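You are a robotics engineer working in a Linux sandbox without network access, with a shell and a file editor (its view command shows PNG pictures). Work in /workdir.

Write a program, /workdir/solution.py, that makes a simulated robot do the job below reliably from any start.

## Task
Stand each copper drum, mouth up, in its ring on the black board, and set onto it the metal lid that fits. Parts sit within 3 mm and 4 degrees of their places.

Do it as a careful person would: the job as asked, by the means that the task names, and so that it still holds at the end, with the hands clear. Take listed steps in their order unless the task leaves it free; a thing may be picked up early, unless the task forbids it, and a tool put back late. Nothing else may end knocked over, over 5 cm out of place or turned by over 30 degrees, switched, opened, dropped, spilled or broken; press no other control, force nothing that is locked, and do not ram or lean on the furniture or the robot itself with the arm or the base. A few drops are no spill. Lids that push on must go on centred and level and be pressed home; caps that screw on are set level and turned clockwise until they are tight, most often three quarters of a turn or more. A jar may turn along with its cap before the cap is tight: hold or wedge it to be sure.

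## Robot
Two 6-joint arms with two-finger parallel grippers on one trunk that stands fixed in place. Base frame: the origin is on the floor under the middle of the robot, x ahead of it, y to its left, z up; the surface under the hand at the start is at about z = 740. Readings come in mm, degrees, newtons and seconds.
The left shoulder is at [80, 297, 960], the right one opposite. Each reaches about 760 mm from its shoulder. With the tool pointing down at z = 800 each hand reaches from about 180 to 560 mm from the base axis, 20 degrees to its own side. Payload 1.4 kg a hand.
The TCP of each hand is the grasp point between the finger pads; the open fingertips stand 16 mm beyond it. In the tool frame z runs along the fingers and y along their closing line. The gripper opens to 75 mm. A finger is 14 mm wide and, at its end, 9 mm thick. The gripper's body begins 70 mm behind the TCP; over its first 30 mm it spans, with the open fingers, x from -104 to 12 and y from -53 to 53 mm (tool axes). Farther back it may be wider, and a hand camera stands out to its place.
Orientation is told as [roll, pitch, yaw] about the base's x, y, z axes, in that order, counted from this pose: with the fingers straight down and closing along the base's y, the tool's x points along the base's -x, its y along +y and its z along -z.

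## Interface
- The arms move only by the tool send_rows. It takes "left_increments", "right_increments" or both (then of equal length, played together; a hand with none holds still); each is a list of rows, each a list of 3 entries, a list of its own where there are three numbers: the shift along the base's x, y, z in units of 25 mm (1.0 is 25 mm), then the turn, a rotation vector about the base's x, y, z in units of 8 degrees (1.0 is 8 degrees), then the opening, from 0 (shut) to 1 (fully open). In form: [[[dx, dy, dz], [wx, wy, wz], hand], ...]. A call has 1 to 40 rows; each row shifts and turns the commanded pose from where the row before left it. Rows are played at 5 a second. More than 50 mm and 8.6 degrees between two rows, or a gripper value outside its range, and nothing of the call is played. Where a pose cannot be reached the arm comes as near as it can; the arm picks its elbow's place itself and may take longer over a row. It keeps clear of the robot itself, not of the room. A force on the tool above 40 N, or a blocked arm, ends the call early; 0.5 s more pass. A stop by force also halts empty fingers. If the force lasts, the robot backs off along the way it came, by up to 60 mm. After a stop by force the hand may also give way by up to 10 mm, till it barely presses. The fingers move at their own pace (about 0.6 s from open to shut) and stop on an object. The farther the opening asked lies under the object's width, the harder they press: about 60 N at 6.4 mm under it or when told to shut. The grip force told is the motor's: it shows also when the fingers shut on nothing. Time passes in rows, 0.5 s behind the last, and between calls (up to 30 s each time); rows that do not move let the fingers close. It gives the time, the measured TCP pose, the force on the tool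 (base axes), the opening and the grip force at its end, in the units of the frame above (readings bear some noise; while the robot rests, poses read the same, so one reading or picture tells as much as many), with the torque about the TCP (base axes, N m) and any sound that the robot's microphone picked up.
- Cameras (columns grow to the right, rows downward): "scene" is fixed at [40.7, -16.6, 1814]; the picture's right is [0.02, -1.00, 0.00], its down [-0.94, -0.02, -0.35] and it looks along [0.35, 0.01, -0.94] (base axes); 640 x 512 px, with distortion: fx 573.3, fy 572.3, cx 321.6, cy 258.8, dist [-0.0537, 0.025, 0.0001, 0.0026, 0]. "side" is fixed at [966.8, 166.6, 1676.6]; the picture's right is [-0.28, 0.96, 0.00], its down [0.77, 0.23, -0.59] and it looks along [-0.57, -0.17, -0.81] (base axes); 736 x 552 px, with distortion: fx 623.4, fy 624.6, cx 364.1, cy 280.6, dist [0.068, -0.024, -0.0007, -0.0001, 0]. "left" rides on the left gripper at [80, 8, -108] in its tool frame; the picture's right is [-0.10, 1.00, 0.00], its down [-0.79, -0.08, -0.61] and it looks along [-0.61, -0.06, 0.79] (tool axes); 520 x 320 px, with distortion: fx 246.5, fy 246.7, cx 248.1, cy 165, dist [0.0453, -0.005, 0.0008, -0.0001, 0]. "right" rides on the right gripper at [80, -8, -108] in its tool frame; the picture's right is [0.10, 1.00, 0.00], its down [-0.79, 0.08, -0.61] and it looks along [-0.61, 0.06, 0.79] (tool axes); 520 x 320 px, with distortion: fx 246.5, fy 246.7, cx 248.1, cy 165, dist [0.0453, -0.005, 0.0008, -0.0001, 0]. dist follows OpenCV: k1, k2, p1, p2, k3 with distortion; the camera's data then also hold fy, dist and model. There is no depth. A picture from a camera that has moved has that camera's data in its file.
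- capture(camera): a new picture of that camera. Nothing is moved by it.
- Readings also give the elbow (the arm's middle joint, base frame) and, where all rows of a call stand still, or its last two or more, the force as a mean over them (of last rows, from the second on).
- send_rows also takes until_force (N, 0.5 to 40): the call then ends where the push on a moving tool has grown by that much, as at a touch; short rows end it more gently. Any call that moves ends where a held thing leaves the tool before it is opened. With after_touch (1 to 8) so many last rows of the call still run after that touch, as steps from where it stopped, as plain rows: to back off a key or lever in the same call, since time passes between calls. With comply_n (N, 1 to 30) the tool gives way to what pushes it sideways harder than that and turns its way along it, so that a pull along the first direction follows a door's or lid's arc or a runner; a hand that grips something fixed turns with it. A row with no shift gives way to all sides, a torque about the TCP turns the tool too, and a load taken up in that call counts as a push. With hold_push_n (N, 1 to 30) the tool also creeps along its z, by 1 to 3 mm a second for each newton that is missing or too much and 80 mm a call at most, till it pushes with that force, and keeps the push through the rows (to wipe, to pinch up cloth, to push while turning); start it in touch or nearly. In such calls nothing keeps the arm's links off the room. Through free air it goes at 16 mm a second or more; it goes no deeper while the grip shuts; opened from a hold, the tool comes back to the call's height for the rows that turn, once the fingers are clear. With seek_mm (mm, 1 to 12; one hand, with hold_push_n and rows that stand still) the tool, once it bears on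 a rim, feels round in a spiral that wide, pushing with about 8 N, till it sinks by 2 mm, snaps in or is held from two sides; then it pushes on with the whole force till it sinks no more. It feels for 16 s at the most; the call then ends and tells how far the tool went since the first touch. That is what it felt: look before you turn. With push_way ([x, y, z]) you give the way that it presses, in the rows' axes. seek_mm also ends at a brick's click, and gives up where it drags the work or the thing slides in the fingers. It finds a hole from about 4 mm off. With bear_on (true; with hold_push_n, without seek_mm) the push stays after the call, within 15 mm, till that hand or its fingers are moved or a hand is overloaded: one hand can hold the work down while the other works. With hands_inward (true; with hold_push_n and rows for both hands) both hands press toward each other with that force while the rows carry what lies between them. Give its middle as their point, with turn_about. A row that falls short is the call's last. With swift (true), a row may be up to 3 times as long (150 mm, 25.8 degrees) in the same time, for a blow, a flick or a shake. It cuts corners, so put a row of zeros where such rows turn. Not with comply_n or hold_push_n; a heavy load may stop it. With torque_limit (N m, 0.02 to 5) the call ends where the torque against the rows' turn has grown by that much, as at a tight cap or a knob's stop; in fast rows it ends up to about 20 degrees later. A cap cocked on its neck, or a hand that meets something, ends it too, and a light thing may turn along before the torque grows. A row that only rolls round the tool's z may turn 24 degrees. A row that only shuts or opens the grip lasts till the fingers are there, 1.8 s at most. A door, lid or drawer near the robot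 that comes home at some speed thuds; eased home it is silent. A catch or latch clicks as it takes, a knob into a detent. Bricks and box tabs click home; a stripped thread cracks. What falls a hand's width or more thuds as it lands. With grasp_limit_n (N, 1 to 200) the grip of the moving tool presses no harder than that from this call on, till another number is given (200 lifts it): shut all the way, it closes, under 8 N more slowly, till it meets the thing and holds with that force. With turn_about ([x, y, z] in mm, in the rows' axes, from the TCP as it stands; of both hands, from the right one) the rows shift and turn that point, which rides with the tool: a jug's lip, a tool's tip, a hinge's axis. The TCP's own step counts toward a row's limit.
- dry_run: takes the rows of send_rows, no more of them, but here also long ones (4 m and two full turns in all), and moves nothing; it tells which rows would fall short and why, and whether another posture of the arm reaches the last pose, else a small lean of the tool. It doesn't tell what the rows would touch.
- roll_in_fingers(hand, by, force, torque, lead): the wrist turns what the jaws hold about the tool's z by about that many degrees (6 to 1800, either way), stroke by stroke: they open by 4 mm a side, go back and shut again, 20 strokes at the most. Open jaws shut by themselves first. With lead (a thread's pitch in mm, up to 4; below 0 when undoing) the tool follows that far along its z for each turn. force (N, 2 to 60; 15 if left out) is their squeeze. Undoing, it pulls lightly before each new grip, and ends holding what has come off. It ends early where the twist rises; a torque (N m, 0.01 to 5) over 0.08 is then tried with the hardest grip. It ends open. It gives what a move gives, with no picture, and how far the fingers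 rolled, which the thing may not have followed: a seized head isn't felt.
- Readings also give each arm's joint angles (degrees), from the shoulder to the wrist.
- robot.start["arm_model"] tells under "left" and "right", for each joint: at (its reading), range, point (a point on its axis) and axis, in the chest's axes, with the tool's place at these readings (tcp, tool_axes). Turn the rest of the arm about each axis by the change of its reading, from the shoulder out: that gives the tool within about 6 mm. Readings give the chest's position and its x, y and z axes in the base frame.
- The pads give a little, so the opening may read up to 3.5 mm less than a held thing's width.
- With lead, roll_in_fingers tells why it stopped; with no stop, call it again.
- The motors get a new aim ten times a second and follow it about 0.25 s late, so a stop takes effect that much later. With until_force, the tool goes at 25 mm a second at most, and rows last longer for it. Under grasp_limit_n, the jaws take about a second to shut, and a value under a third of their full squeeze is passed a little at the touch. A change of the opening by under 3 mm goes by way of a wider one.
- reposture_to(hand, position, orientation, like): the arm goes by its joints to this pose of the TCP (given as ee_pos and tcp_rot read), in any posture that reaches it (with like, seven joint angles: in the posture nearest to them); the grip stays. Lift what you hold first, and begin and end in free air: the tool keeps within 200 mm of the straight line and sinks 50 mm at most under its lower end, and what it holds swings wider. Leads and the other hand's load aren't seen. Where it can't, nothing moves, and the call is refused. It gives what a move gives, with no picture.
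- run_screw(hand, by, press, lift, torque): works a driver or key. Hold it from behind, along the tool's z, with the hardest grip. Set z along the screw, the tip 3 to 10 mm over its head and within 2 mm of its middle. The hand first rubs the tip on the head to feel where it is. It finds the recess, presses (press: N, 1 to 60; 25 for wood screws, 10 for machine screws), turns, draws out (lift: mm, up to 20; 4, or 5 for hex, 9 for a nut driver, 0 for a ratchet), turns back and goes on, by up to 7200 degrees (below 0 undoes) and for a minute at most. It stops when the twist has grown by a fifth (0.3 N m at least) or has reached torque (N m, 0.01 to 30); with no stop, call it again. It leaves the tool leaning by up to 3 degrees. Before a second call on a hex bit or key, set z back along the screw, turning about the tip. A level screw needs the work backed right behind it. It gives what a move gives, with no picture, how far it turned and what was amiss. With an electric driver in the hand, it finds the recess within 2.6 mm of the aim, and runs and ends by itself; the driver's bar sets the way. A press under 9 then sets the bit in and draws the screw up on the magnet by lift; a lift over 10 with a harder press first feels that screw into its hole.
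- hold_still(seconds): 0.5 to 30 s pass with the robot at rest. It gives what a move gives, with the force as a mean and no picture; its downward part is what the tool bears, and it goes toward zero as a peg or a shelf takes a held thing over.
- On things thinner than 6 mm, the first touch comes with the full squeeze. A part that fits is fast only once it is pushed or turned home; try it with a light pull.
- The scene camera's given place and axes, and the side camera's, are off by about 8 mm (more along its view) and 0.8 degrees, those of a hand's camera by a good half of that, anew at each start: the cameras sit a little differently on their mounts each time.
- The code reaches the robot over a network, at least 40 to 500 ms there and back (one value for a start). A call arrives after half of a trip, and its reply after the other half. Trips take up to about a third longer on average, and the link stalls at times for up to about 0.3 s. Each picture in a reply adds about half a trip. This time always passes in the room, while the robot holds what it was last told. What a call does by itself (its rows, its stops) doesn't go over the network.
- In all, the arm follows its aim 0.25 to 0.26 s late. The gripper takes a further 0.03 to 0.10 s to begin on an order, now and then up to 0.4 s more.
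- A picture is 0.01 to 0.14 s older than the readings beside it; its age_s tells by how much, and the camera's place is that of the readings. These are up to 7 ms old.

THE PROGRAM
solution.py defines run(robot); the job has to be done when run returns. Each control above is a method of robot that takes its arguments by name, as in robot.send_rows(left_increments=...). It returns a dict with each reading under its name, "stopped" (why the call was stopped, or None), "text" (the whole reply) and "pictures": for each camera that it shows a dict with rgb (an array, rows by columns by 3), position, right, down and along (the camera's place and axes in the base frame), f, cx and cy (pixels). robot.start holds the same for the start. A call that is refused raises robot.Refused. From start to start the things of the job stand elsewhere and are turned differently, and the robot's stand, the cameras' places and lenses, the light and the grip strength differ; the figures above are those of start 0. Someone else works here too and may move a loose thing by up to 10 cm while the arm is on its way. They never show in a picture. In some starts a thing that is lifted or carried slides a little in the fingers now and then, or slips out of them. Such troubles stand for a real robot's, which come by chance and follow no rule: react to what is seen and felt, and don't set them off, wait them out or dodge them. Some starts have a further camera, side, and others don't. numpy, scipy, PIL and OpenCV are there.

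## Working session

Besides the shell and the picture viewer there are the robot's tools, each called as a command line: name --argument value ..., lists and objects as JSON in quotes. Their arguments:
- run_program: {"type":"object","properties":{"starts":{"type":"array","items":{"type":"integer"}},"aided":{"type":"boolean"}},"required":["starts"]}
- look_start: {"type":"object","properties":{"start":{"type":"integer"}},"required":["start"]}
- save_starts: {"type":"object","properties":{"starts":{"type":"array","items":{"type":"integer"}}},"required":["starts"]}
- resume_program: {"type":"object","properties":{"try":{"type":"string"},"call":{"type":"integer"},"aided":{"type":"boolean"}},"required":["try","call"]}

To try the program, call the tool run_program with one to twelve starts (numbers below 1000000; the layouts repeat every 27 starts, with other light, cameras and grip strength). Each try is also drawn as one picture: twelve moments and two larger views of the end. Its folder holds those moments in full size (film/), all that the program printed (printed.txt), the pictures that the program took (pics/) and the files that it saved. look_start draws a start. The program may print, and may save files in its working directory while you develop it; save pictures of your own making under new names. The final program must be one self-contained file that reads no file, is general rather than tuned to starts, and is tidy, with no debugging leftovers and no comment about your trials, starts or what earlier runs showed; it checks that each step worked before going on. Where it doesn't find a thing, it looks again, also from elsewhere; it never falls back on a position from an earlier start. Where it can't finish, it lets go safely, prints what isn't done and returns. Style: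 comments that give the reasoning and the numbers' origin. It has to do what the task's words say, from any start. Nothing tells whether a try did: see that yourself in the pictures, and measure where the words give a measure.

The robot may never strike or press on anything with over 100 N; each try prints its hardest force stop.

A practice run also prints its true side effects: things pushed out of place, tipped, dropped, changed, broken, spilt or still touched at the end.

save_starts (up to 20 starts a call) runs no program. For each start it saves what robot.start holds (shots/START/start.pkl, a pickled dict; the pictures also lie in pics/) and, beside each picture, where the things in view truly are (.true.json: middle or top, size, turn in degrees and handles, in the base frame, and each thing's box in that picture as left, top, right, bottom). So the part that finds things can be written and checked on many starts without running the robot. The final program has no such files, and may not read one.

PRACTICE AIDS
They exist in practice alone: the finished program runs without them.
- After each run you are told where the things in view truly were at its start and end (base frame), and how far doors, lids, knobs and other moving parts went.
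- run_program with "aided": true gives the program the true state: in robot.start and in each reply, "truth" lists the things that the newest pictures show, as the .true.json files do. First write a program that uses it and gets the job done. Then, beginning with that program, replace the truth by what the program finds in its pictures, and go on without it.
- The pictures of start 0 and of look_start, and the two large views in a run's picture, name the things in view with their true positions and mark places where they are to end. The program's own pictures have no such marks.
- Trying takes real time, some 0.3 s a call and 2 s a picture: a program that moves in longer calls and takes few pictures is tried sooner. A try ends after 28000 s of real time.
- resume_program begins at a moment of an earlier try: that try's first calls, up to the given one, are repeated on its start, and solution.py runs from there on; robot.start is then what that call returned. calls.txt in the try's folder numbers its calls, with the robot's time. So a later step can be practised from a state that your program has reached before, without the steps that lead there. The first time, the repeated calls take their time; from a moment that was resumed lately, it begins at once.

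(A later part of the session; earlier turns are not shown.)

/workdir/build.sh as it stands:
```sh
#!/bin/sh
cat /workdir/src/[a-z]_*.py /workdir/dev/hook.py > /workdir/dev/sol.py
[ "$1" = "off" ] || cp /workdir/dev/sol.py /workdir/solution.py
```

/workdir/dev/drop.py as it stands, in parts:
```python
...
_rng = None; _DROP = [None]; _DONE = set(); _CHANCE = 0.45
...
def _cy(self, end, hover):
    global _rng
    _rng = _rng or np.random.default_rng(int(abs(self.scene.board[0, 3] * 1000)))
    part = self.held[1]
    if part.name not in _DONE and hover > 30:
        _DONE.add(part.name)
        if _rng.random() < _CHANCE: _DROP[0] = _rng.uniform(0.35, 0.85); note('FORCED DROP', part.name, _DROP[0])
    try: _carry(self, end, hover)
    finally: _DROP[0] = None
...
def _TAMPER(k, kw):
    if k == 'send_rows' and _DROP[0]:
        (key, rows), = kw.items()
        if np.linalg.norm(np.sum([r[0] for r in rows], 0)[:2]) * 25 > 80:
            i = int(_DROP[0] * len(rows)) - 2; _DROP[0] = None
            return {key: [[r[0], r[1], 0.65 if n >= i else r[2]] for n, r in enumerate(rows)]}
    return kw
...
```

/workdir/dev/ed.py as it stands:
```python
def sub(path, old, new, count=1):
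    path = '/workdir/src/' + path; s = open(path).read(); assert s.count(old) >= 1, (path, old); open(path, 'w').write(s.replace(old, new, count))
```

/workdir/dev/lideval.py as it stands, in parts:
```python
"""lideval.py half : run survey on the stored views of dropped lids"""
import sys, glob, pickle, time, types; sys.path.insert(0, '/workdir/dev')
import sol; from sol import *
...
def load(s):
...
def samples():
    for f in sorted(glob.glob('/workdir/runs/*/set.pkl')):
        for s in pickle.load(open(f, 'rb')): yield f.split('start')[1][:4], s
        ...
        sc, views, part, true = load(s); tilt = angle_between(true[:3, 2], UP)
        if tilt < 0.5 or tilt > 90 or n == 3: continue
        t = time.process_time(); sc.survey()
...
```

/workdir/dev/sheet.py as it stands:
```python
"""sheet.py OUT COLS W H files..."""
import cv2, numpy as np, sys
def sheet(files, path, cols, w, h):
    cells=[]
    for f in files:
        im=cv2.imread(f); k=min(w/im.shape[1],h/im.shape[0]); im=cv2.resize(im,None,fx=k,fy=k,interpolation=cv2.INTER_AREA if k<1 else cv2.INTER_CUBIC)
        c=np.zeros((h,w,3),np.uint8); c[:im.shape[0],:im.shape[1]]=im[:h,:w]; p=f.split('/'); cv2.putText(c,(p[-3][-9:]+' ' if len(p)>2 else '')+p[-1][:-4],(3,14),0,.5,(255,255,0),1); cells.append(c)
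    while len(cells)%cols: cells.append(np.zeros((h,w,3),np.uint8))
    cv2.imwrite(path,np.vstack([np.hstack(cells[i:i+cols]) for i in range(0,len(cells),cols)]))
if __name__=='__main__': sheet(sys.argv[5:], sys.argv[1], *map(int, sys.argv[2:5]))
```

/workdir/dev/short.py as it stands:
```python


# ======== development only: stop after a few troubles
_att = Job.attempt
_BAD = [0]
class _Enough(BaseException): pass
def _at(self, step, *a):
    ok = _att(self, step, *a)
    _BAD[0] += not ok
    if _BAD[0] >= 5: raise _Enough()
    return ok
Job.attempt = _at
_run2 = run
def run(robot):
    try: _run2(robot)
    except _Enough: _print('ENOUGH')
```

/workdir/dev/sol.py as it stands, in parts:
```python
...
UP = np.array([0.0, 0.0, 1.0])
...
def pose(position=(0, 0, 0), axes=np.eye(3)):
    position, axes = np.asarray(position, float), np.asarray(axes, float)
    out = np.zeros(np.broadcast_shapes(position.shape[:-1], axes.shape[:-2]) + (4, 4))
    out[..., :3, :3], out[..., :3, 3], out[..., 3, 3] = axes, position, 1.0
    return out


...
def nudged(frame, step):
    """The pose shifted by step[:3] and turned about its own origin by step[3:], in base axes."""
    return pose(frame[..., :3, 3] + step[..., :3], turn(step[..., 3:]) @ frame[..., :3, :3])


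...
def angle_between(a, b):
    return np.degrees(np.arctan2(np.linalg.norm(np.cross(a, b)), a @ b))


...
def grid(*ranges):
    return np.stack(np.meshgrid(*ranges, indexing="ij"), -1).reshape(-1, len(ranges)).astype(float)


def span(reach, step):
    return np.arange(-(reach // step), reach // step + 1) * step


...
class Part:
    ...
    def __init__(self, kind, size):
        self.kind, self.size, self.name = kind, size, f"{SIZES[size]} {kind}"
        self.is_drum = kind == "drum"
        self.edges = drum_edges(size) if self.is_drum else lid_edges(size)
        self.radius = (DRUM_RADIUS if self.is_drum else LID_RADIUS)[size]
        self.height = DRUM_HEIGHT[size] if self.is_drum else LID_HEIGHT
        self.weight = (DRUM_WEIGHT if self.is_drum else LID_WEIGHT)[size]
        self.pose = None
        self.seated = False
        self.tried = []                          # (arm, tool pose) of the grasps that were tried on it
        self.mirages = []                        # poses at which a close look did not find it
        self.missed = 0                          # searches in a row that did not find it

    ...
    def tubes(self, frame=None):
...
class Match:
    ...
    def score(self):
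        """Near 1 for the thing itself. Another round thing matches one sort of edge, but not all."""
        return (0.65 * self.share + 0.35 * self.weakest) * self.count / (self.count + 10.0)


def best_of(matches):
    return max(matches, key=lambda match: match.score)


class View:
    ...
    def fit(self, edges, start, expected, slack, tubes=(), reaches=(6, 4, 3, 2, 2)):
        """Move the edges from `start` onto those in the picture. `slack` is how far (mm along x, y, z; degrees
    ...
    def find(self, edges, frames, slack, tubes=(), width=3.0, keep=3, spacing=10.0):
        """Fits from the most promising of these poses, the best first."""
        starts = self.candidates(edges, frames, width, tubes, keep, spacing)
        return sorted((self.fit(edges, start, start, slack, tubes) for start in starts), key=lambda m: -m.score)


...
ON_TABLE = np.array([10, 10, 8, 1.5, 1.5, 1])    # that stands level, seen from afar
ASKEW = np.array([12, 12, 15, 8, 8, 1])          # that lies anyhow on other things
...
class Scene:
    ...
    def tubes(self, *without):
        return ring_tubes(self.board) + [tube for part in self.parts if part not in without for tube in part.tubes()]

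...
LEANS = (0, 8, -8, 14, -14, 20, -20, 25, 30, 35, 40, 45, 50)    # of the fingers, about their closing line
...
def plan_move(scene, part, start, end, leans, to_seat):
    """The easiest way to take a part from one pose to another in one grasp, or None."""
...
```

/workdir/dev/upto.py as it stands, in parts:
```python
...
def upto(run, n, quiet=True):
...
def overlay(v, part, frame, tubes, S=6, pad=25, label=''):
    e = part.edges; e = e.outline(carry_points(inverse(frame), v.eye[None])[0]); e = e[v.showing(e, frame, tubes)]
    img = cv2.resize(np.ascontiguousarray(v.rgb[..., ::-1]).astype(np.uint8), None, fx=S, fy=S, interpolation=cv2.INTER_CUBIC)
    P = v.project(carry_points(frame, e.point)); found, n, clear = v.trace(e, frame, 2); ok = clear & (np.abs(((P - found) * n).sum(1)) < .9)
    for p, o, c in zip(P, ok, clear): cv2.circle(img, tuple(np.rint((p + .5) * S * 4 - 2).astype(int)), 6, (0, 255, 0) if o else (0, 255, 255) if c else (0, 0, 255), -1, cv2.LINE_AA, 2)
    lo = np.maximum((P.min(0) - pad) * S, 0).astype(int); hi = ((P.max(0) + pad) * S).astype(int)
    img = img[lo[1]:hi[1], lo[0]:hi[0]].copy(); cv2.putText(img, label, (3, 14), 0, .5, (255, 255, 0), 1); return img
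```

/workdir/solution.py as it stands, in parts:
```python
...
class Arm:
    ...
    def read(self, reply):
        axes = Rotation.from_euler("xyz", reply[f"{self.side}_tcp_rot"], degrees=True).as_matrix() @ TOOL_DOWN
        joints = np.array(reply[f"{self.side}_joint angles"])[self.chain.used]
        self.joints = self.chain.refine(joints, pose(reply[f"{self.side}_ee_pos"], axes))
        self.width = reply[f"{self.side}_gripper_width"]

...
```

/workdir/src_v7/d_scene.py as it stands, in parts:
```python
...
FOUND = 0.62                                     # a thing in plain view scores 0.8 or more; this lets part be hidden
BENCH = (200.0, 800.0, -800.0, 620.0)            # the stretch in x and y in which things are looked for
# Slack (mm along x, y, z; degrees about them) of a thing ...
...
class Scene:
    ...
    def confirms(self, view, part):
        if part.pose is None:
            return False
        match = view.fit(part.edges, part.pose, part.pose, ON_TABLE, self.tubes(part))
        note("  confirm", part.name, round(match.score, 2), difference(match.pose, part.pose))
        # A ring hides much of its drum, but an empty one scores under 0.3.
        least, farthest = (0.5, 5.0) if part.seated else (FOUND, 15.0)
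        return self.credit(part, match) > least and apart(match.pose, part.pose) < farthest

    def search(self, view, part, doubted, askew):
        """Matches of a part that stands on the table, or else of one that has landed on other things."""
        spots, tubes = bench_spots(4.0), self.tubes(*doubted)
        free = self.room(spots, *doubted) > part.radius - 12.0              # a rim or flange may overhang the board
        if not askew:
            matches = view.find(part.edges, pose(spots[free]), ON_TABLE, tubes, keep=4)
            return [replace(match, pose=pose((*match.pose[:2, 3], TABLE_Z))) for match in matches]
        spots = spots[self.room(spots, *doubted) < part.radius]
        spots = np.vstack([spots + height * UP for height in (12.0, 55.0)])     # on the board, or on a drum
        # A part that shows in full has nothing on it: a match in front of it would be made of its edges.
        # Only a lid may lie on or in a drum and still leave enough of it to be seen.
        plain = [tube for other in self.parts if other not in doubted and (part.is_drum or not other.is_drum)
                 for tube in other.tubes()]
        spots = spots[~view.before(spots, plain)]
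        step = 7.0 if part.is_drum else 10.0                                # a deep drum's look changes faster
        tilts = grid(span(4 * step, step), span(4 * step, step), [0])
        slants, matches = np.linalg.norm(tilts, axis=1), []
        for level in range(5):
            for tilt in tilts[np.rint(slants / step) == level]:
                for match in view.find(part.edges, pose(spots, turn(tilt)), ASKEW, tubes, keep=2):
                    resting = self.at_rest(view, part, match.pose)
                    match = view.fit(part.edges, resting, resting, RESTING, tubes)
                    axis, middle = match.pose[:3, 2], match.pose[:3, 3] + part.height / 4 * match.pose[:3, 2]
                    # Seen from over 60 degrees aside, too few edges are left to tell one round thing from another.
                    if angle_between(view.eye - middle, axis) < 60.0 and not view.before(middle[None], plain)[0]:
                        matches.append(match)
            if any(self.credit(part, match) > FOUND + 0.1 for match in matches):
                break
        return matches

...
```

View /tmp/s.png

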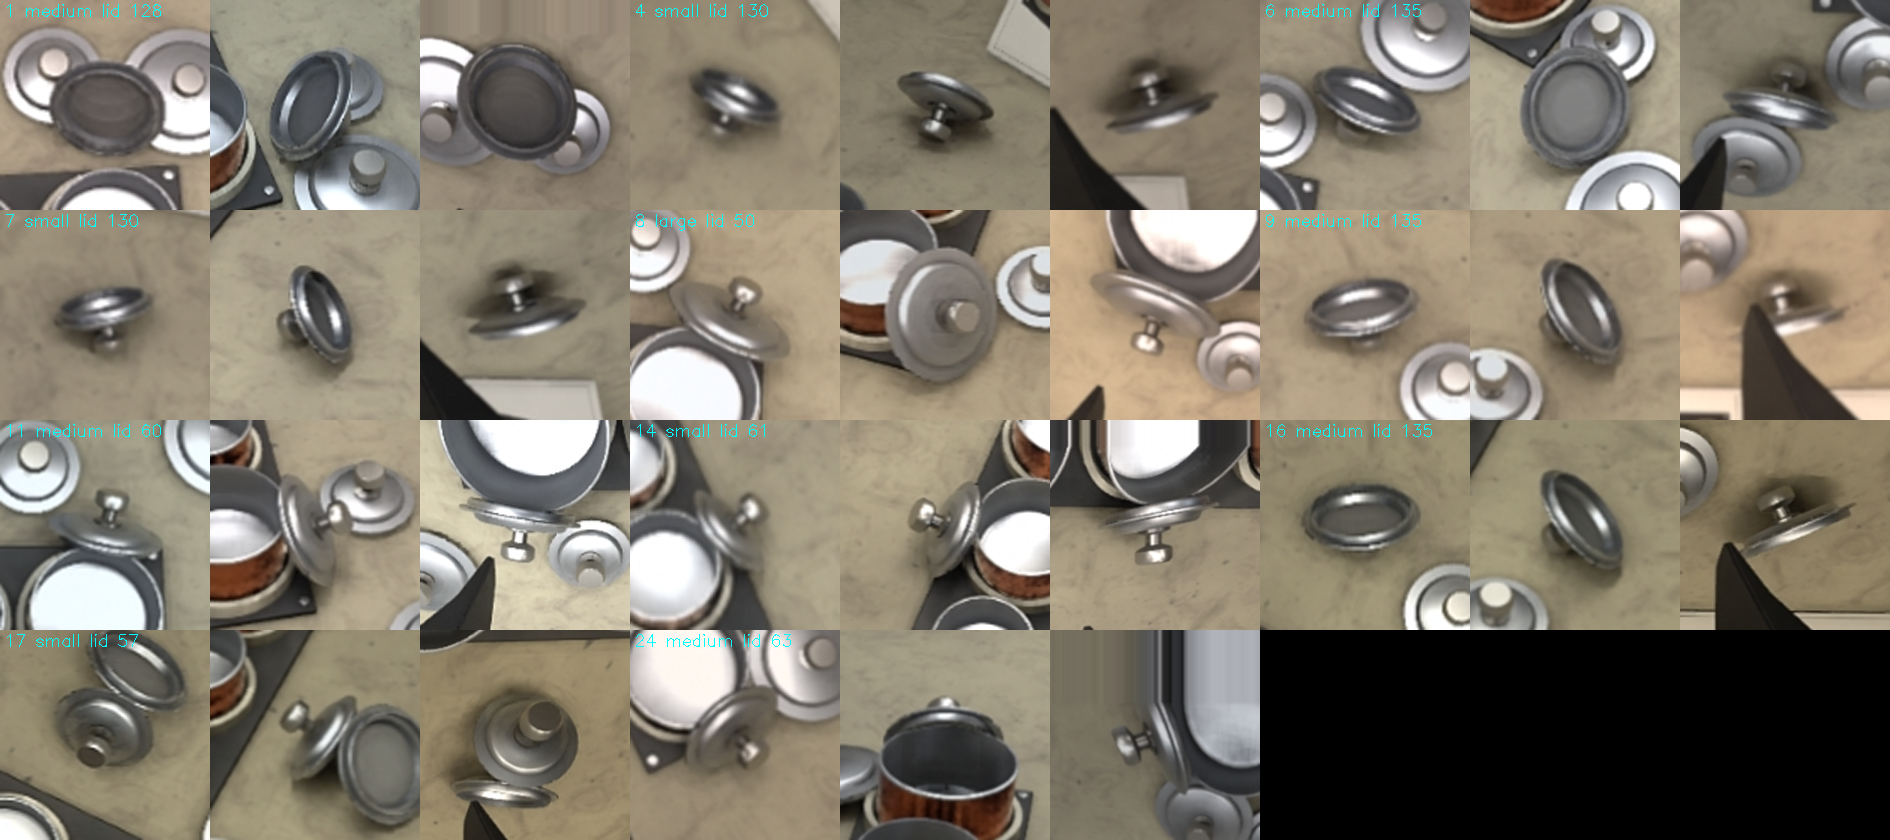

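```bash
cd /workdir && export OMP_NUM_THREADS=1; cat > /tmp/v.py <<'E'
import sys; sys.path.insert(0,'/workdir/dev')
from lideval import *
from upto import overlay
print=sol._print
ims=[]
for n,(run,s) in enumerate(samples()):
    sc,views,part,true=load(s); tilt=angle_between(true[:3,2],UP)
    if not 3<tilt<70: continue
    o=[]
    for i,v in enumerate(views):
        m=best_of([v.fit(part.edges,true,true,ASKEW,sc.tubes(part))]+v.find(part.edges,nudged(true,grid(span(9,3),span(9,3),[0],span(6,6),span(6,6),[0])),ASKEW,sc.tubes(part)))
        if m.count>30: o.append(f'{i}:{m.score:.2f}({m.share:.2f},{m.weakest:.2f},{m.count},{angle_between(v.eye-true[:3,3],true[:3,2]):.0f}°)')
        if n in (19,21,8) and i in(0,1,6) and m.count>10: ims.append(cv2.resize(overlay(v,part,m.pose,sc.tubes(part),label=f'{n} {i} {m.score:.2f}'),(400,400)))
    print(n,part.name,round(tilt),*o)
    print('    drums', [[round(v.fit(d.edges,d.pose,d.pose,ON_TABLE,sc.tubes(d,part)).score,2) for d in sc.drums] for v in views[:2]])
while len(ims)%3: ims.append(ims[0]*0)
cv2.imwrite('/tmp/s.png',np.vstack([np.hstack(ims[i:i+3]) for i in range(0,len(ims),3)]))
from upto import upto
job,R=upto('runs/032_start4119',1); sc=job.scene
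for p in (sc.lids[0],sc.drums[0]):
  for o in sc.parts: o.pose=None
  for d in range(560,760,20):
    p.pose=pose((80+d,-297,740)); pl=plan_move(sc,p,p.pose,pose((520,-420,740)),LEANS,False); print(p.name,d,pl and round(pl.cost),end='; ')
E
python3 /tmp/v.py
```

```text
3 medium lid 25 0:0.83(0.89,0.88,142,31°) 1:0.90(0.97,0.96,145,44°) 5:0.86(0.95,0.89,123,45°) 6:0.62(0.77,0.52,107,50°)
    drums [[np.float64(0.8), np.float64(0.88), np.float64(0.77)], [np.float64(0.74), np.float64(0.79), np.float64(0.74)]]
8 large lid 50 0:0.60(0.69,0.69,71,68°) 1:0.61(0.67,0.61,146,35°) 5:0.61(0.81,0.81,31,78°) 6:0.57(0.67,0.67,58,75°)
    drums [[np.float64(0.82), np.float64(0.9), np.float64(0.72)], [np.float64(0.64), np.float64(0.76), np.float64(0.57)]]
11 medium lid 60 0:0.77(0.89,0.89,64,73°) 1:0.66(0.76,0.76,66,69°) 5:0.48(0.61,0.61,38,97°) 6:0.35(0.42,0.42,52,92°)
    drums [[np.float64(0.85), np.float64(0.85), np.float64(0.87)], [np.float64(0.76), np.float64(0.86), np.float64(0.72)]]
14 small lid 61 0:0.50(0.58,0.58,60,73°) 1:0.62(0.71,0.71,63,70°) 6:0.42(0.50,0.50,50,87°) 7:0.47(0.56,0.56,50,86°)
    drums [[np.float64(0.84), np.float64(0.79), np.float64(0.81)], [np.float64(0.79), np.float64(0.75), np.float64(0.71)]]
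15 large lid 4 0:0.86(0.93,0.90,148,17°) 1:0.88(0.95,0.93,146,29°) 5:0.84(0.94,0.93,84,38°) 6:0.85(0.91,0.89,141,27°)
    drums [[np.float64(0.73), np.float64(0.88), np.float64(0.85)], [np.float64(0.74), np.float64(0.8), np.float64(0.78)]]
17 small lid 57 0:0.46(0.53,0.53,70,44°) 1:0.62(0.72,0.72,61,76°) 4:0.62(0.80,0.61,54,47°) 6:0.65(0.76,0.58,144,34°) 7:0.82(0.89,0.86,144,22°)
    drums [[np.float64(0.76), np.float64(0.87), np.float64(0.87)], [np.float64(0.76), np.float64(0.76), np.float64(0.75)]]
18 large lid 5 0:0.86(0.93,0.90,142,18°) 1:0.91(0.99,0.99,118,53°) 5:0.87(0.99,0.98,77,33°) 6:0.83(0.92,0.91,93,25°)
    drums [[np.float64(0.8), np.float64(0.83), np.float64(0.86)], [np.float64(0.73), np.float64(0.76), np.float64(0.86)]]
19 medium lid 20 0:0.43(0.52,0.35,149,31°) 1:0.87(0.99,0.99,72,58°) 4:0.76(0.95,0.95,41,74°) 6:0.31(0.45,0.32,31,33°)
    drums [[np.float64(0.81), np.float64(0.83), np.float64(0.65)], [np.float64(0.73), np.float64(0.76), np.float64(0.61)]]
21 medium lid 21 0:0.64(0.69,0.68,145,37°) 1:0.58(0.65,0.65,86,52°) 5:0.66(0.77,0.83,48,64°) 6:0.63(0.80,0.50,100,52°)
    drums [[np.float64(0.84), np.float64(0.89), np.float64(0.73)], [np.float64(0.81), np.float64(0.72), np.float64(0.7)]]
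23 large lid 9 0:0.86(0.93,0.91,136,19°) 1:0.78(1.00,1.00,36,66°) 5:0.76(0.83,0.83,105,45°) 6:0.82(0.91,0.88,108,38°)
    drums [[np.float64(0.69), np.float64(0.86), np.float64(0.86)], [np.float64(0.77), np.float64(0.91), np.float64(0.69)]]
24 medium lid 63 0:0.39(0.45,0.45,69,63°) 1:0.32(0.42,0.42,31,123°) 6:0.37(0.48,0.48,31,78°)
    drums [[np.float64(0.78), np.float64(0.86), np.float64(0.77)], [np.float64(0.71), np.float64(0.9), np.float64(0.78)]]
small lid 560 23; small lid 580 31; small lid 600 40; small lid 620 51; small lid 640 63; small lid 660 None; small lid 680 None; small lid 700 None; small lid 720 None; small lid 740 None; small drum 560 16; small drum 580 23; small drum 600 31; small drum 620 41; small drum 640 53; small drum 660 73; small drum 680 None; small drum 700 None; small drum 720 None; small drum 740 None; 
```

View /tmp/s.png

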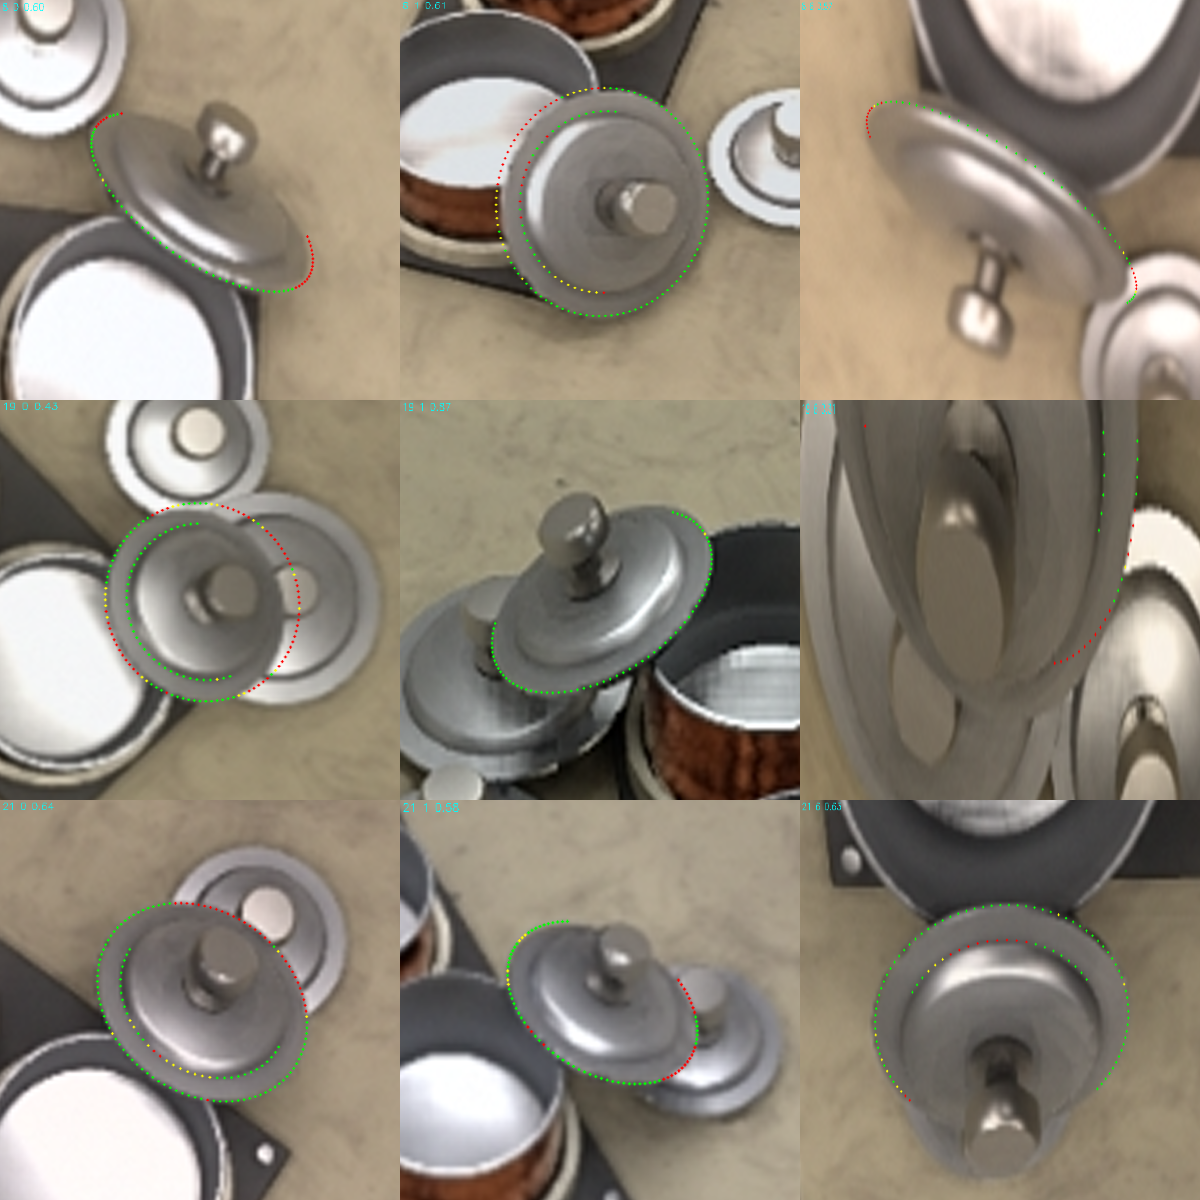

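```bash
cd /workdir && export OMP_NUM_THREADS=1; cat dev/ed.py; python3 - <<'E'
import sys; sys.path.insert(0,'dev')
from ed import sub
sub('d_scene.py','BENCH = (200.0, 800.0, -800.0, 620.0)            # the stretch in x and y in which things are looked for',
 'BENCH = (200.0, 740.0, -800.0, 620.0)            # x and y between which things are looked for; no hand gets farther')
sub('d_scene.py','''        # A part that shows in full has nothing on it: a match in front of it would be made of its edges.
        # Only a lid may lie on or in a drum and still leave enough of it to be seen.
        plain = [tube for other in self.parts if other not in doubted and (part.is_drum or not other.is_drum)
                 for tube in other.tubes()]
''','''        # A part that shows in full has nothing on it: a match in front of it would be made of its edges.
        # Only a lid may lie on or in a drum and still leave enough of it to be confirmed, if with a low score.
        plain = [tube for other in self.parts if other not in doubted for tube in other.tubes()
                 if part.is_drum or not other.is_drum or other.score > FOUND + 0.05]
''')
sub('d_scene.py','''        # A ring hides much of its drum, but an empty one scores under 0.3.
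''','''        part.score = match.score
        # A ring hides much of its drum, but an empty one scores under 0.3.
''')
sub('a_geometry.py','''        self.seated = False
''','''        self.seated = False
        self.score = 0.0                         # of the last match that was to confirm it there
''')
E
./build.sh off; sed -i 's/ or n == 3: continue/ or n in (3, 12, 15, 18, 23, 24, 14): continue/' dev/lideval.py; (timeout 570 python3 dev/lideval.py 0 > /tmp/e0 2>&1 & timeout 570 python3 dev/lideval.py 1 > /tmp/e1 2>&1; wait); cat /tmp/e0 /tmp/e1 | sort -n; grep -h "confirm.*drum" runs/0{29,30}*/notes.txt | awk '{for(i=1;i<=NF;i++) if($i=="drum") print int($(i+1)*20)/20}' | sort -n | uniq -c
```

```text
def sub(path, old, new, count=1):
    path = '/workdir/src/' + path; s = open(path).read(); assert s.count(old) >= 1, (path, old); open(path, 'w').write(s.replace(old, new, count))
8 4113 large lid tilt 50 8 missed ['large lid'] 410s
11 4114 medium lid tilt 60 8 missed ['medium lid'] 382s
     11 0.5
      1 0.55
      4 0.6
      6 0.65
     11 0.7
     25 0.75
     61 0.8
     67 0.85
     38 0.9Traceback (most recent call last):
  File "<stdin>", line 18, in <module>
  File "/workdir/dev/ed.py", line 2, in sub
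    path = '/workdir/src/' + path; s = open(path).read(); assert s.count(old) >= 1, (path, old); open(path, 'w').write(s.replace(old, new, count))
                                                                 ^^^^^^^^^^^^^^^^^
AssertionError: ('/workdir/src/a_geometry.py', '        self.seated = False\n')
```

```bash
cd /workdir && export OMP_NUM_THREADS=1; python3 - <<'E'
import sys; sys.path.insert(0,'dev')
from ed import sub
sub('b_vision.py','''        self.seated = False
''','''        self.seated = False
        self.score = 0.0                         # of the last match that was to confirm it there
''')
E
./build.sh off; sed -i 's/ or n in (3, 12, 15, 18, 23, 24, 14): continue/ or n not in eval(sys.argv[1]): continue/; /n % 2 != int/d' dev/lideval.py; (timeout 570 python3 dev/lideval.py 19,17 > /tmp/e0 2>&1 & timeout 570 python3 dev/lideval.py 21,3,23 > /tmp/e1 2>&1; wait); cat /tmp/e0 /tmp/e1 | sort -n
```

```text
3 4111 medium lid tilt 25 8 off 3 mm 1 deg at [ 475. -415.  758.] [] 5s
17 4116 small lid tilt 57 8 missed ['small lid'] 492s
21 4118 medium lid tilt 21 8 off 6 mm 1 deg at [ 476. -321.  802.] [] 82s
23 4119 large lid tilt 9 8 off 1 mm 2 deg at [ 496. -372.  750.] [] 6s
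```

```bash
cd /workdir && export OMP_NUM_THREADS=1; timeout 500 python3 dev/lideval.py 19, ; python3 - <<'E'
s=open('dev/drop.py').read()
s=s.replace("if _rng.random() < _CHANCE: _DROP[0] = _rng.uniform(0.35, 0.85)","if not part.is_drum: _DROP[0] = _rng.uniform(4, 35)")
s=s.replace("i = int(_DROP[0] * len(rows)) - 2;","d = np.cumsum([np.linalg.norm(r[0][:2]) for r in rows]) * 25; i = int(np.argmax(d[-1] - d < _DROP[0])) - 2;")
open('dev/drop2.py','w').write(s)
E
./build.sh && cat dev/drop2.py >> solution.py && sed 's/>= 5/>= 10/' dev/short.py >> solution.py
```

```text
19 4117 medium lid tilt 20 8 off 81 mm 30 deg at [ 295. -325.  824.] [] 66s
```

run_program --starts '[4120,4121,4122,4123,4124,4125]' --aided true

```text
start 4120: the program ran to its end; ended at 937 s after 379 calls; force stops 0; side effects: none; picture: runs/033_start4120/film.png
truly, at the start (base frame, mm): small sample drum middle [369.0, 102.0, 766.0], turned -100.0 degrees; small sample lid middle [459.0, -282.0, 764.0], turned -90.0 degrees; medium sample drum middle [520.0, 52.0, 770.0], turned 130.0 degrees; medium sample lid middle [308.0, -591.0, 764.0], turned -144.0 degrees; large sample drum middle [469.0, -133.0, 774.0], turned -90.0 degrees; large sample lid middle [487.0, -412.0, 764.0], turned -76.0 degrees; leaflet middle [762.0, -210.0, 873.0], turned -90.0 degrees
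truly, at the end (base frame, mm): small sample drum middle [302.0, -70.0, 774.0], turned -80.0 degrees; small sample lid middle [437.0, -137.0, 764.0], turned -153.0 degrees; medium sample drum middle [303.0, -196.0, 778.0], turned 117.0 degrees; medium sample lid middle [401.0, -257.0, 774.0], turned -115.0 degrees; large sample drum middle [301.0, -333.0, 782.0], turned -130.0 degrees; large sample lid middle [301.0, -334.0, 833.0], turned -22.0 degrees; leaflet middle [762.0, -210.0, 873.0], turned -90.0 degrees
A step did not work: the large lid is not to be seen in the hand.
A step did not work: the large lid is not to be seen in the hand.
A step did not work: the medium lid is not to be seen in the hand.
A step did not work: the large lid is not where it was seen.
A step did not work: the small lid is not to be seen in the hand.
A step did not work: the small lid is not where it was seen.
A step did not work: the small lid is not where it was seen.
A step did not work: the small lid is not where it was seen.
A step did not work: the small lid is not where it was seen.
A step did not work: the small lid is not where it was seen.
cpu 1439.651719215
ENOUGH

start 4121: the program ran to its end; ended at 843 s after 437 calls; force stops 0; side effects: none; picture: runs/033_start4121/film.png
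truly, at the start (base frame, mm): small sample drum middle [361.0, 68.0, 766.0], turned 175.0 degrees; small sample lid middle [599.0, -349.0, 764.0], turned -76.0 degrees; medium sample drum middle [515.0, 113.0, 770.0], turned -49.0 degrees; medium sample lid middle [464.0, -573.0, 764.0], turned 9.0 degrees; large sample drum middle [589.0, -106.0, 774.0], turned -117.0 degrees; large sample lid middle [666.0, -520.0, 764.0], turned -45.0 degrees
truly, at the end (base frame, mm): small sample drum middle [407.0, -107.0, 774.0], turned 109.0 degrees; small sample lid middle [407.0, -107.0, 817.0], turned -113.0 degrees; medium sample drum middle [409.0, -231.0, 778.0], turned -160.0 degrees; medium sample lid middle [408.0, -231.0, 825.0], turned 139.0 degrees; large sample drum middle [407.0, -371.0, 782.0], turned 102.0 degrees; large sample lid middle [408.0, -372.0, 833.0], turned 104.0 degrees
A step did not work: the right arm stopped in row 6 (right hand): the held thing left the tool; the commanded pose is now the measured one.
A step did not work: the large lid is not where it was seen.
A step did not work: the large lid is not to be seen in the hand.
A step did not work: the medium lid is not to be seen in the hand.
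A step did not work: the small lid is not to be seen in the hand.
All drums stand in their rings with their lids on.
cpu 130.595167707

start 4122: the program ran to its end; ended at 764 s after 325 calls; force stops 0; side effects: none; picture: runs/033_start4122/film.png
truly, at the start (base frame, mm): small sample drum middle [348.0, 350.0, 766.0], turned 103.0 degrees; small sample lid middle [494.0, -105.0, 764.0], turned -90.0 degrees; medium sample drum middle [474.0, 249.0, 770.0], turned 50.0 degrees; medium sample lid middle [354.0, -448.0, 764.0], turned -142.0 degrees; large sample drum middle [505.0, 37.0, 774.0], turned -90.0 degrees; large sample lid middle [492.0, -300.0, 764.0], turned -99.0 degrees
truly, at the end (base frame, mm): small sample drum middle [338.0, 105.0, 774.0], turned 83.0 degrees; small sample lid middle [514.0, 52.0, 768.0], turned -32.0 degrees; medium sample drum middle [338.0, -20.0, 778.0], turned 48.0 degrees; medium sample lid middle [339.0, -20.0, 825.0], turned -137.0 degrees; large sample drum middle [337.0, -157.0, 782.0], turned -19.0 degrees; large sample lid middle [421.0, -208.0, 800.0], turned -109.0 degrees
A step did not work: the large lid is not to be seen in the hand.
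A step did not work: the large lid is not to be seen in the hand.
A step did not work: the medium lid is not to be seen in the hand.
A step did not work: the large lid is not where it was seen.
A step did not work: the small lid is not to be seen in the hand.
Not in place: large lid, small lid.
cpu 2367.697306355

start 4123: the program ran to its end; ended at 842 s after 364 calls; force stops 0; side effects: none; picture: runs/033_start4123/film.png
truly, at the start (base frame, mm): small sample drum middle [418.0, 175.0, 766.0], turned 169.0 degrees; small sample lid middle [526.0, -214.0, 764.0], turned -90.0 degrees; medium sample drum middle [616.0, 147.0, 770.0], turned -72.0 degrees; medium sample lid middle [397.0, -478.0, 764.0], turned -16.0 degrees; large sample drum middle [540.0, -70.0, 774.0], turned -90.0 degrees; large sample lid middle [585.0, -408.0, 764.0], turned 23.0 degrees
truly, at the end (base frame, mm): small sample drum middle [373.0, -2.0, 774.0], turned 178.0 degrees; small sample lid middle [373.0, -1.0, 817.0], turned 110.0 degrees; medium sample drum middle [373.0, -124.0, 778.0], turned -116.0 degrees; medium sample lid middle [372.0, -125.0, 825.0], turned 9.0 degrees; large sample drum middle [371.0, -264.0, 782.0], turned -163.0 degrees; large sample lid middle [464.0, -299.0, 800.0], turned 50.0 degrees
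A step did not work: the large drum is not where it was seen.
A step did not work: the large lid is not to be seen in the hand.
A step did not work: the large lid is not to be seen in the hand.
A step did not work: the medium lid is not to be seen in the hand.
A step did not work: the small lid is not to be seen in the hand.
A step did not work: the small lid stands where this grasp does not fit.
A step did not work: the small lid stands where this grasp does not fit.
A step did not work: the small lid stands where this grasp does not fit.
Not in place: large lid.
cpu 1032.426971134

start 4124: the program ran to its end; ended at 667 s after 310 calls; force stops 0; side effects: none; picture: runs/033_start4124/film.png
truly, at the start (base frame, mm): small sample drum middle [367.0, 170.0, 766.0], turned 149.0 degrees; small sample lid middle [439.0, -361.0, 764.0], turned -160.0 degrees; medium sample drum middle [505.0, 28.0, 770.0], turned -85.0 degrees; medium sample lid middle [348.0, -564.0, 764.0], turned 134.0 degrees; large sample drum middle [470.0, -140.0, 774.0], turned -90.0 degrees; large sample lid middle [519.0, -516.0, 764.0], turned -157.0 degrees
truly, at the end (base frame, mm): small sample drum middle [302.0, -70.0, 774.0], turned 160.0 degrees; small sample lid middle [301.0, -69.0, 817.0], turned -174.0 degrees; medium sample drum middle [303.0, -197.0, 778.0], turned 138.0 degrees; medium sample lid middle [302.0, -196.0, 825.0], turned -46.0 degrees; large sample drum middle [302.0, -334.0, 782.0], turned -97.0 degrees; large sample lid middle [301.0, -333.0, 833.0], turned -90.0 degrees
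A step did not work: the large lid is not to be seen in the hand.
A step did not work: the large lid is not to be seen in the hand.
A step did not work: the medium lid is not to be seen in the hand.
A step did not work: the small lid is not to be seen in the hand.
All drums stand in their rings with their lids on.
cpu 161.683134883

start 4125: the program ran to its end; ended at 1257 s after 468 calls; force stops 0; side effects: none; picture: runs/033_start4125/film.png
truly, at the start (base frame, mm): small sample drum middle [330.0, 79.0, 766.0], turned 34.0 degrees; small sample lid middle [529.0, -298.0, 764.0], turned -92.0 degrees; medium sample drum middle [459.0, 158.0, 770.0], turned 38.0 degrees; medium sample lid middle [360.0, -600.0, 764.0], turned -63.0 degrees; large sample drum middle [540.0, -140.0, 774.0], turned -90.0 degrees; large sample lid middle [501.0, -500.0, 764.0], turned -119.0 degrees
truly, at the end (base frame, mm): small sample drum middle [373.0, -70.0, 774.0], turned -24.0 degrees; small sample lid middle [538.0, -129.0, 764.0], turned -113.0 degrees; medium sample drum middle [374.0, -196.0, 778.0], turned -87.0 degrees; medium sample lid middle [373.0, -196.0, 825.0], turned -12.0 degrees; large sample drum middle [373.0, -333.0, 782.0], turned 134.0 degrees; large sample lid middle [447.0, -505.0, 764.0], turned -106.0 degrees; leaflet middle [833.0, -210.0, 873.0], turned -90.0 degrees
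A step did not work: the large drum is not where it was seen.
A step did not work: the large lid is not to be seen in the hand.
A step did not work: the large lid is not to be seen in the hand.
A step did not work: the large lid is not where it was seen.
A step did not work: the medium lid is not to be seen in the hand.
A step did not work: the large lid is not where it was seen.
A step did not work: the large lid is not where it was seen.
A step did not work: the small lid is not to be seen in the hand.
A step did not work: the small lid is not where it was seen.
A step did not work: the small lid is not where it was seen.
cpu 2873.602555144
ENOUGH
```

```bash
cd /workdir && python3 dev/final.py /workdir/solution.py; for s in 4120 4125; do echo == $s; awk '/FORCED/{f=1} f' runs/033_start$s/notes.txt | grep -E "PLAN|found|step did|DROP|afloat|No hand| see |TRUTH" | sed -E "s/\('[sml]d', [^)]*\), //g" | cut -c1-190 | tail -48; done; python3 dev/sheet.py /tmp/s.png 2 640 512 runs/033_start4120/film/11_*.png runs/033_start4125/film/11_*.png
```

```text
1442 lines
== 4120
[240 p 87]   afloat 1.57
[240 p 87]   see large lid 0.86 0.93 132 [-2.4 -3.  -0.4 -0.9  0.   0. ]
[242 p 88]   afloat 1.32
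[242 p 88]   see large lid 0.84 0.92 116 [ 0.5  0.4 -0.2 -0.1 -0.2 -0. ]
[244 p 89]   afloat 1.28
[244 p 89]   see large lid 0.84 0.92 113 [ 0.   0.1 -0.   0.1  0.1 -0. ]
[272 p 98]   found small lid 0.94 [ 496.5 -300.7  740. ] 0.0
[272 p 98] TRUTH [('sl', [492.0, -296.0, 766.0], 2), ('ml', [401.0, -257.0, 774.0], 12), ('ll', [301.0, -334.0, 833.0], 0)]
[272 p 98] PLAN small lid right [ 496.5 -300.7  740. ] [ 0.  0. 41.] lean 0 0.0 10.0 0.2 [307.8 -73.2 793. ] True
[275 p 99]   afloat 2.03
[275 p 99]   see small lid 0.93 1.0 139 [-0.9 -2.7  2.  -0.2  0.8 -0. ]
[278 p100]   afloat 3.1
[278 p100]   see small lid 0.9 0.98 126 [-0.4 -0.9  1.1 -0.1  0.5  0. ]
[281 p101]   afloat 0.91
[281 p101]   see small lid 0.9 1.0 95 [ 0.1  0.7 -0.2  0.   0.2 -0. ]
[284 p102] FORCED DROP small lid 8.39
A step did not work: the small lid is not to be seen in the hand.
[294 p104]   found small lid 0.62 [ 451.2 -140.8  740. ] 0.0
[294 p104] TRUTH [('sl', [437.0, -137.0, 764.0], 180), ('ml', [401.0, -257.0, 774.0], 12), ('ll', [301.0, -334.0, 833.0], 0)]
[294 p104] PLAN small lid right [ 451.2 -140.8  740. ] [ 0.  0. 41.] lean 0 20.0 10.0 0.2 [307.8 -73.2 793. ] True
[297 p105]   afloat 13.67
[297 p105]   see small lid 0.32 0.35 138 [-3.5 -1.6 13.7  0.8 -1.   0. ]
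A step did not work: the small lid is not where it was seen.
[302 p107]   found small lid 0.72 [ 454.  -102.7  740. ] 0.0
[302 p107] TRUTH [('sl', [437.0, -137.0, 764.0], 180), ('ml', [401.0, -257.0, 774.0], 12), ('ll', [301.0, -334.0, 833.0], 0)]
[302 p107] PLAN small lid right [ 454.  -102.7  740. ] [ 0.  0. 41.] lean 0 30.0 10.0 0.2 [307.8 -73.2 793. ] True
[305 p108]   afloat -4.93
[305 p108]   see small lid 0.13 0.16 140 [16.4  3.2 -4.9 -0.1  0.1  0. ]
A step did not work: the small lid is not where it was seen.
[326 p116]   found medium lid 0.92 [ 400.5 -260.8  748.1] 11.45
[326 p116]   found small lid 0.75 [ 451.2 -110.4  751.9] 5.29
[326 p116] TRUTH [('sl', [437.0, -137.0, 764.0], 180), ('ml', [401.0, -257.0, 774.0], 12), ('ll', [301.0, -334.0, 833.0], 0)]
[326 p116] PLAN small lid right [ 451.2 -110.4  751.9] [ 0.  0. 41.] lean 0 10.0 10.0 0.3 [307.8 -73.2 793. ] True
[329 p117]   afloat -5.8
[329 p117]   see small lid 0.35 0.38 139 [  1.5 -17.3 -13.7  -0.2  -0.9  -0. ]
A step did not work: the small lid is not where it was seen.
[350 p125]   found small lid 0.84 [ 449.5 -140.8  768. ] 42.53
[350 p125] TRUTH [('sl', [437.0, -137.0, 764.0], 180), ('ml', [401.0, -257.0, 774.0], 12), ('ll', [301.0, -334.0, 833.0], 0)]
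[350 p125] PLAN small lid right [ 449.5 -140.8  768. ] [ 0.  0. 41.] lean -8 70.0 10.0 2.3 [307.8 -73.2 793. ] True
[354 p126]   afloat 0.79
[354 p126]   see small lid 0.2 0.27 124 [-14.6  -5.9  -1.2   0.6   1.1   0. ]
A step did not work: the small lid is not where it was seen.
[376 p134]   found small lid 0.74 [ 449.5 -140.9  768. ] 42.34
[376 p134] TRUTH [('sl', [437.0, -137.0, 764.0], 180), ('ml', [401.0, -257.0, 774.0], 12), ('ll', [301.0, -334.0, 833.0], 0)]
[376 p134] PLAN small lid right [ 449.5 -140.9  768. ] [ 0.  0. 41.] lean -8 -30.0 10.0 3.0 [307.8 -73.2 793. ] True
[379 p135]   afloat -14.47
[379 p135]   see small lid 0.16 0.17 140 [ 13.5  -9.  -16.5   0.4   1.9   0. ]
A step did not work: the small lid is not where it was seen.
== 4125
[271 p 90]   see large lid 0.13 0.16 110 [-15.1   7.   -9.7  -0.1   0.1   0. ]
A step did not work: the large lid is not where it was seen.
[291 p 98] TRUTH [('sl', [530.0, -297.0, 764.0], 0), ('ml', [405.0, -243.0, 837.0], 5), ('ll', [468.0, -374.0, 799.0], 48)]
[291 p 98] PLAN medium lid right [ 399.4 -243.7  813.8] [ 0.  0. 41.] lean 0 10.0 10.0 0.0 [ 367.7 -194.6  801. ] True
[293 p 99]   afloat -1.01
[293 p 99]   see medium lid 0.75 0.82 137 [ 0.   2.  -0.8 -0.5 -2.   0. ]
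[295 p100]   afloat -0.5
[295 p100]   see medium lid 0.77 0.85 119 [ 1.2  0.4  0.5  0.1 -0.4  0. ]
[300 p101]   afloat -1.04
[300 p101]   see medium lid 0.76 0.84 113 [ 0.  -1.4 -0.5 -0.1 -0.   0. ]
[341 p115]   found large lid 0.67 [348.  -74.3 810. ] 10.37
[341 p115] TRUTH [('sl', [530.0, -297.0, 764.0], 0), ('ml', [373.0, -196.0, 825.0], 0), ('ll', [468.0, -374.0, 799.0], 48)]
[341 p115] PLAN large lid right [348.  -74.3 810. ] [ 0.  0. 41.] lean 8 40.0 -10.0 1.6 [ 367.7 -332.5  809. ] True
[343 p116]   afloat 8.05
[343 p116]   see large lid 0.18 0.22 95 [ -7.7 -14.6   6.1   0.7  -0.4  -0. ]
A step did not work: the large lid is not where it was seen.
[363 p124] TRUTH [('sl', [530.0, -297.0, 764.0], 0), ('ml', [373.0, -196.0, 825.0], 0), ('ll', [468.0, -374.0, 799.0], 48)]
[363 p124] PLAN small lid right [ 523.6 -296.   740. ] [ 0.  0. 41.] lean 0 -40.0 10.0 0.6 [367.1 -68.9 793. ] True
[366 p125]   afloat 1.69
[366 p125]   see small lid 0.89 0.96 139 [ 5.3  4.1  1.7 -0.3 -0.1 -0. ]
[368 p126]   afloat 1.77
[368 p126]   see small lid 0.89 0.97 123 [-0.2  0.2  0.1 -0.2 -0.1 -0. ]
[370 p127]   afloat 1.87
[370 p127]   see small lid 0.88 0.97 98 [ 0.1 -0.   0.1 -0.1 -0.1  0. ]
[373 p128] FORCED DROP small lid 21.93
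A step did not work: the small lid is not to be seen in the hand.
[390 p134]   found small lid 0.63 [ 551.8 -146.1  740. ] 0.0
[400 p137]   found large lid 0.63 [ 444.3 -374.7  789.8] 44.86
[400 p137] TRUTH [('sl', [538.0, -129.0, 764.0], 180), ('ml', [373.0, -196.0, 825.0], 0), ('ll', [465.0, -381.0, 799.0], 48)]
[400 p137] PLAN large lid right [ 444.3 -374.7  789.8] [ 0.  0. 41.] lean 40 -10.0 -30.0 40.3 [ 440. -500.  740.] False
[403 p138]   afloat -6.65
[403 p138]   see large lid 0.71 0.81 72 [ 3.4  7.5 -6.5  2.4  1.  -0.1]
[405 p139]   afloat -8.12
[405 p139]   see large lid 0.63 0.69 72 [-0.4  0.7  0.5  0.4 -0.2 -0. ]
[407 p140]   afloat -8.38
[407 p140]   see large lid 0.76 0.88 60 [-0.6 -0.1 -0.3 -0.5  0.8  0.1]
[440 p150]   found small lid 0.77 [ 542.3 -140.7  750.2] 5.33
[440 p150] TRUTH [('sl', [538.0, -129.0, 764.0], 180), ('ml', [373.0, -196.0, 825.0], 0), ('ll', [447.0, -505.0, 764.0], 0)]
[440 p150] PLAN small lid right [ 542.3 -140.7  750.2] [ 0.  0. 41.] lean 20 20.0 10.0 10.1 [367.1 -68.9 793. ] True
[443 p151]   afloat 29.67
[443 p151]   see small lid 0.44 0.55 108 [-9.4 18.7 23.5 -2.3 -3.3 -0.4]
A step did not work: the small lid is not where it was seen.
[464 p159]   found small lid 0.64 [ 542.8 -140.7  750.1] 4.71
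[464 p159] TRUTH [('sl', [538.0, -129.0, 764.0], 180), ('ml', [373.0, -196.0, 825.0], 0), ('ll', [447.0, -505.0, 764.0], 0)]
[464 p159] PLAN small lid right [ 542.8 -140.7  750.1] [ 0.  0. 41.] lean -14 130.0 -20.0 9.9 [367.1 -68.9 793. ] True
[468 p160]   afloat 32.4
[468 p160]   see small lid 0.69 0.89 132 [-11.2  14.5  24.3   3.7  -3.    0.3]
A step did not work: the small lid is not where it was seen.
```

View /tmp/s.png

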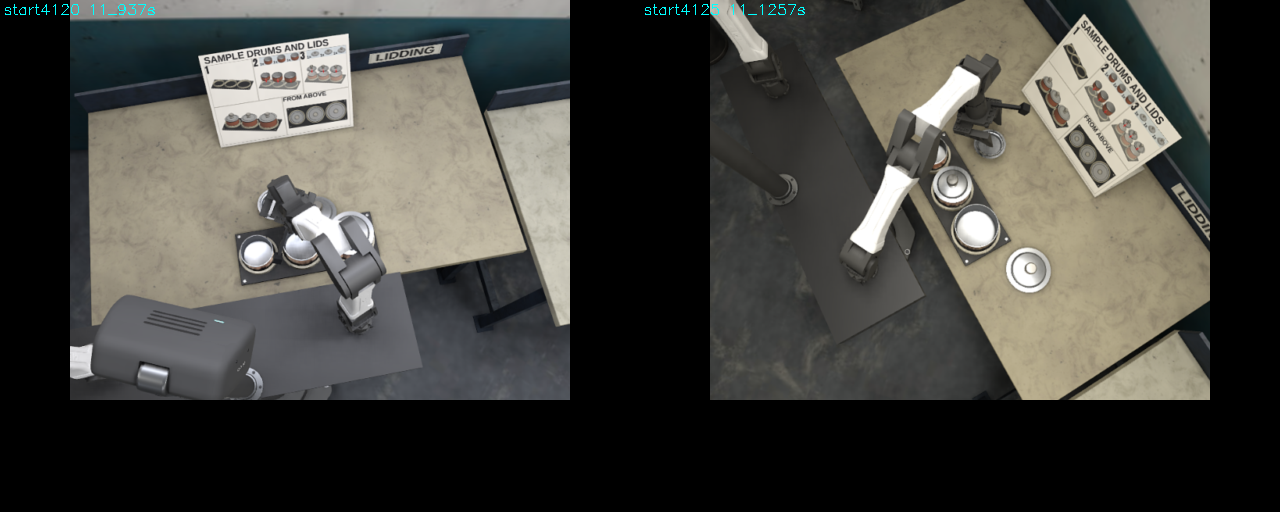

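```bash
cd /workdir && python3 dev/final.py /workdir/solution.py && diff dev/clean_v7.py solution.py; cp -r src src_v8; cp solution.py dev/clean_v8.py; grep -n -i -E "open\(|pickle|truth|start ?[0-9]|trial|debug|TODO|earlier|practice" solution.py
```

```text
1442 lines
278a279
>         self.score = 0.0                         # of the last match that was to confirm it there
781c782
< BENCH = (200.0, 800.0, -800.0, 620.0)            # the stretch in x and y in which things are looked for
---
> BENCH = (200.0, 740.0, -800.0, 620.0)            # x and y between which things are looked for; no hand gets farther
947a949
>         part.score = match.score
962,964c964,966
<         # Only a lid may lie on or in a drum and still leave enough of it to be seen.
<         plain = [tube for other in self.parts if other not in doubted and (part.is_drum or not other.is_drum)
<                  for tube in other.tubes()]
---
>         # Only a lid may lie on or in a drum and still leave enough of it to be confirmed, if with a low score.
>         plain = [tube for other in self.parts if other not in doubted for tube in other.tubes()
>                  if part.is_drum or not other.is_drum or other.score > FOUND + 0.05]
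457:                trials = nudged(frame, np.vstack([np.zeros(6), 0.01 * np.eye(6)]))
458:                miss = ((self.project(carry_points(trials, shown.point)) - found) * normal).sum(-1)
```

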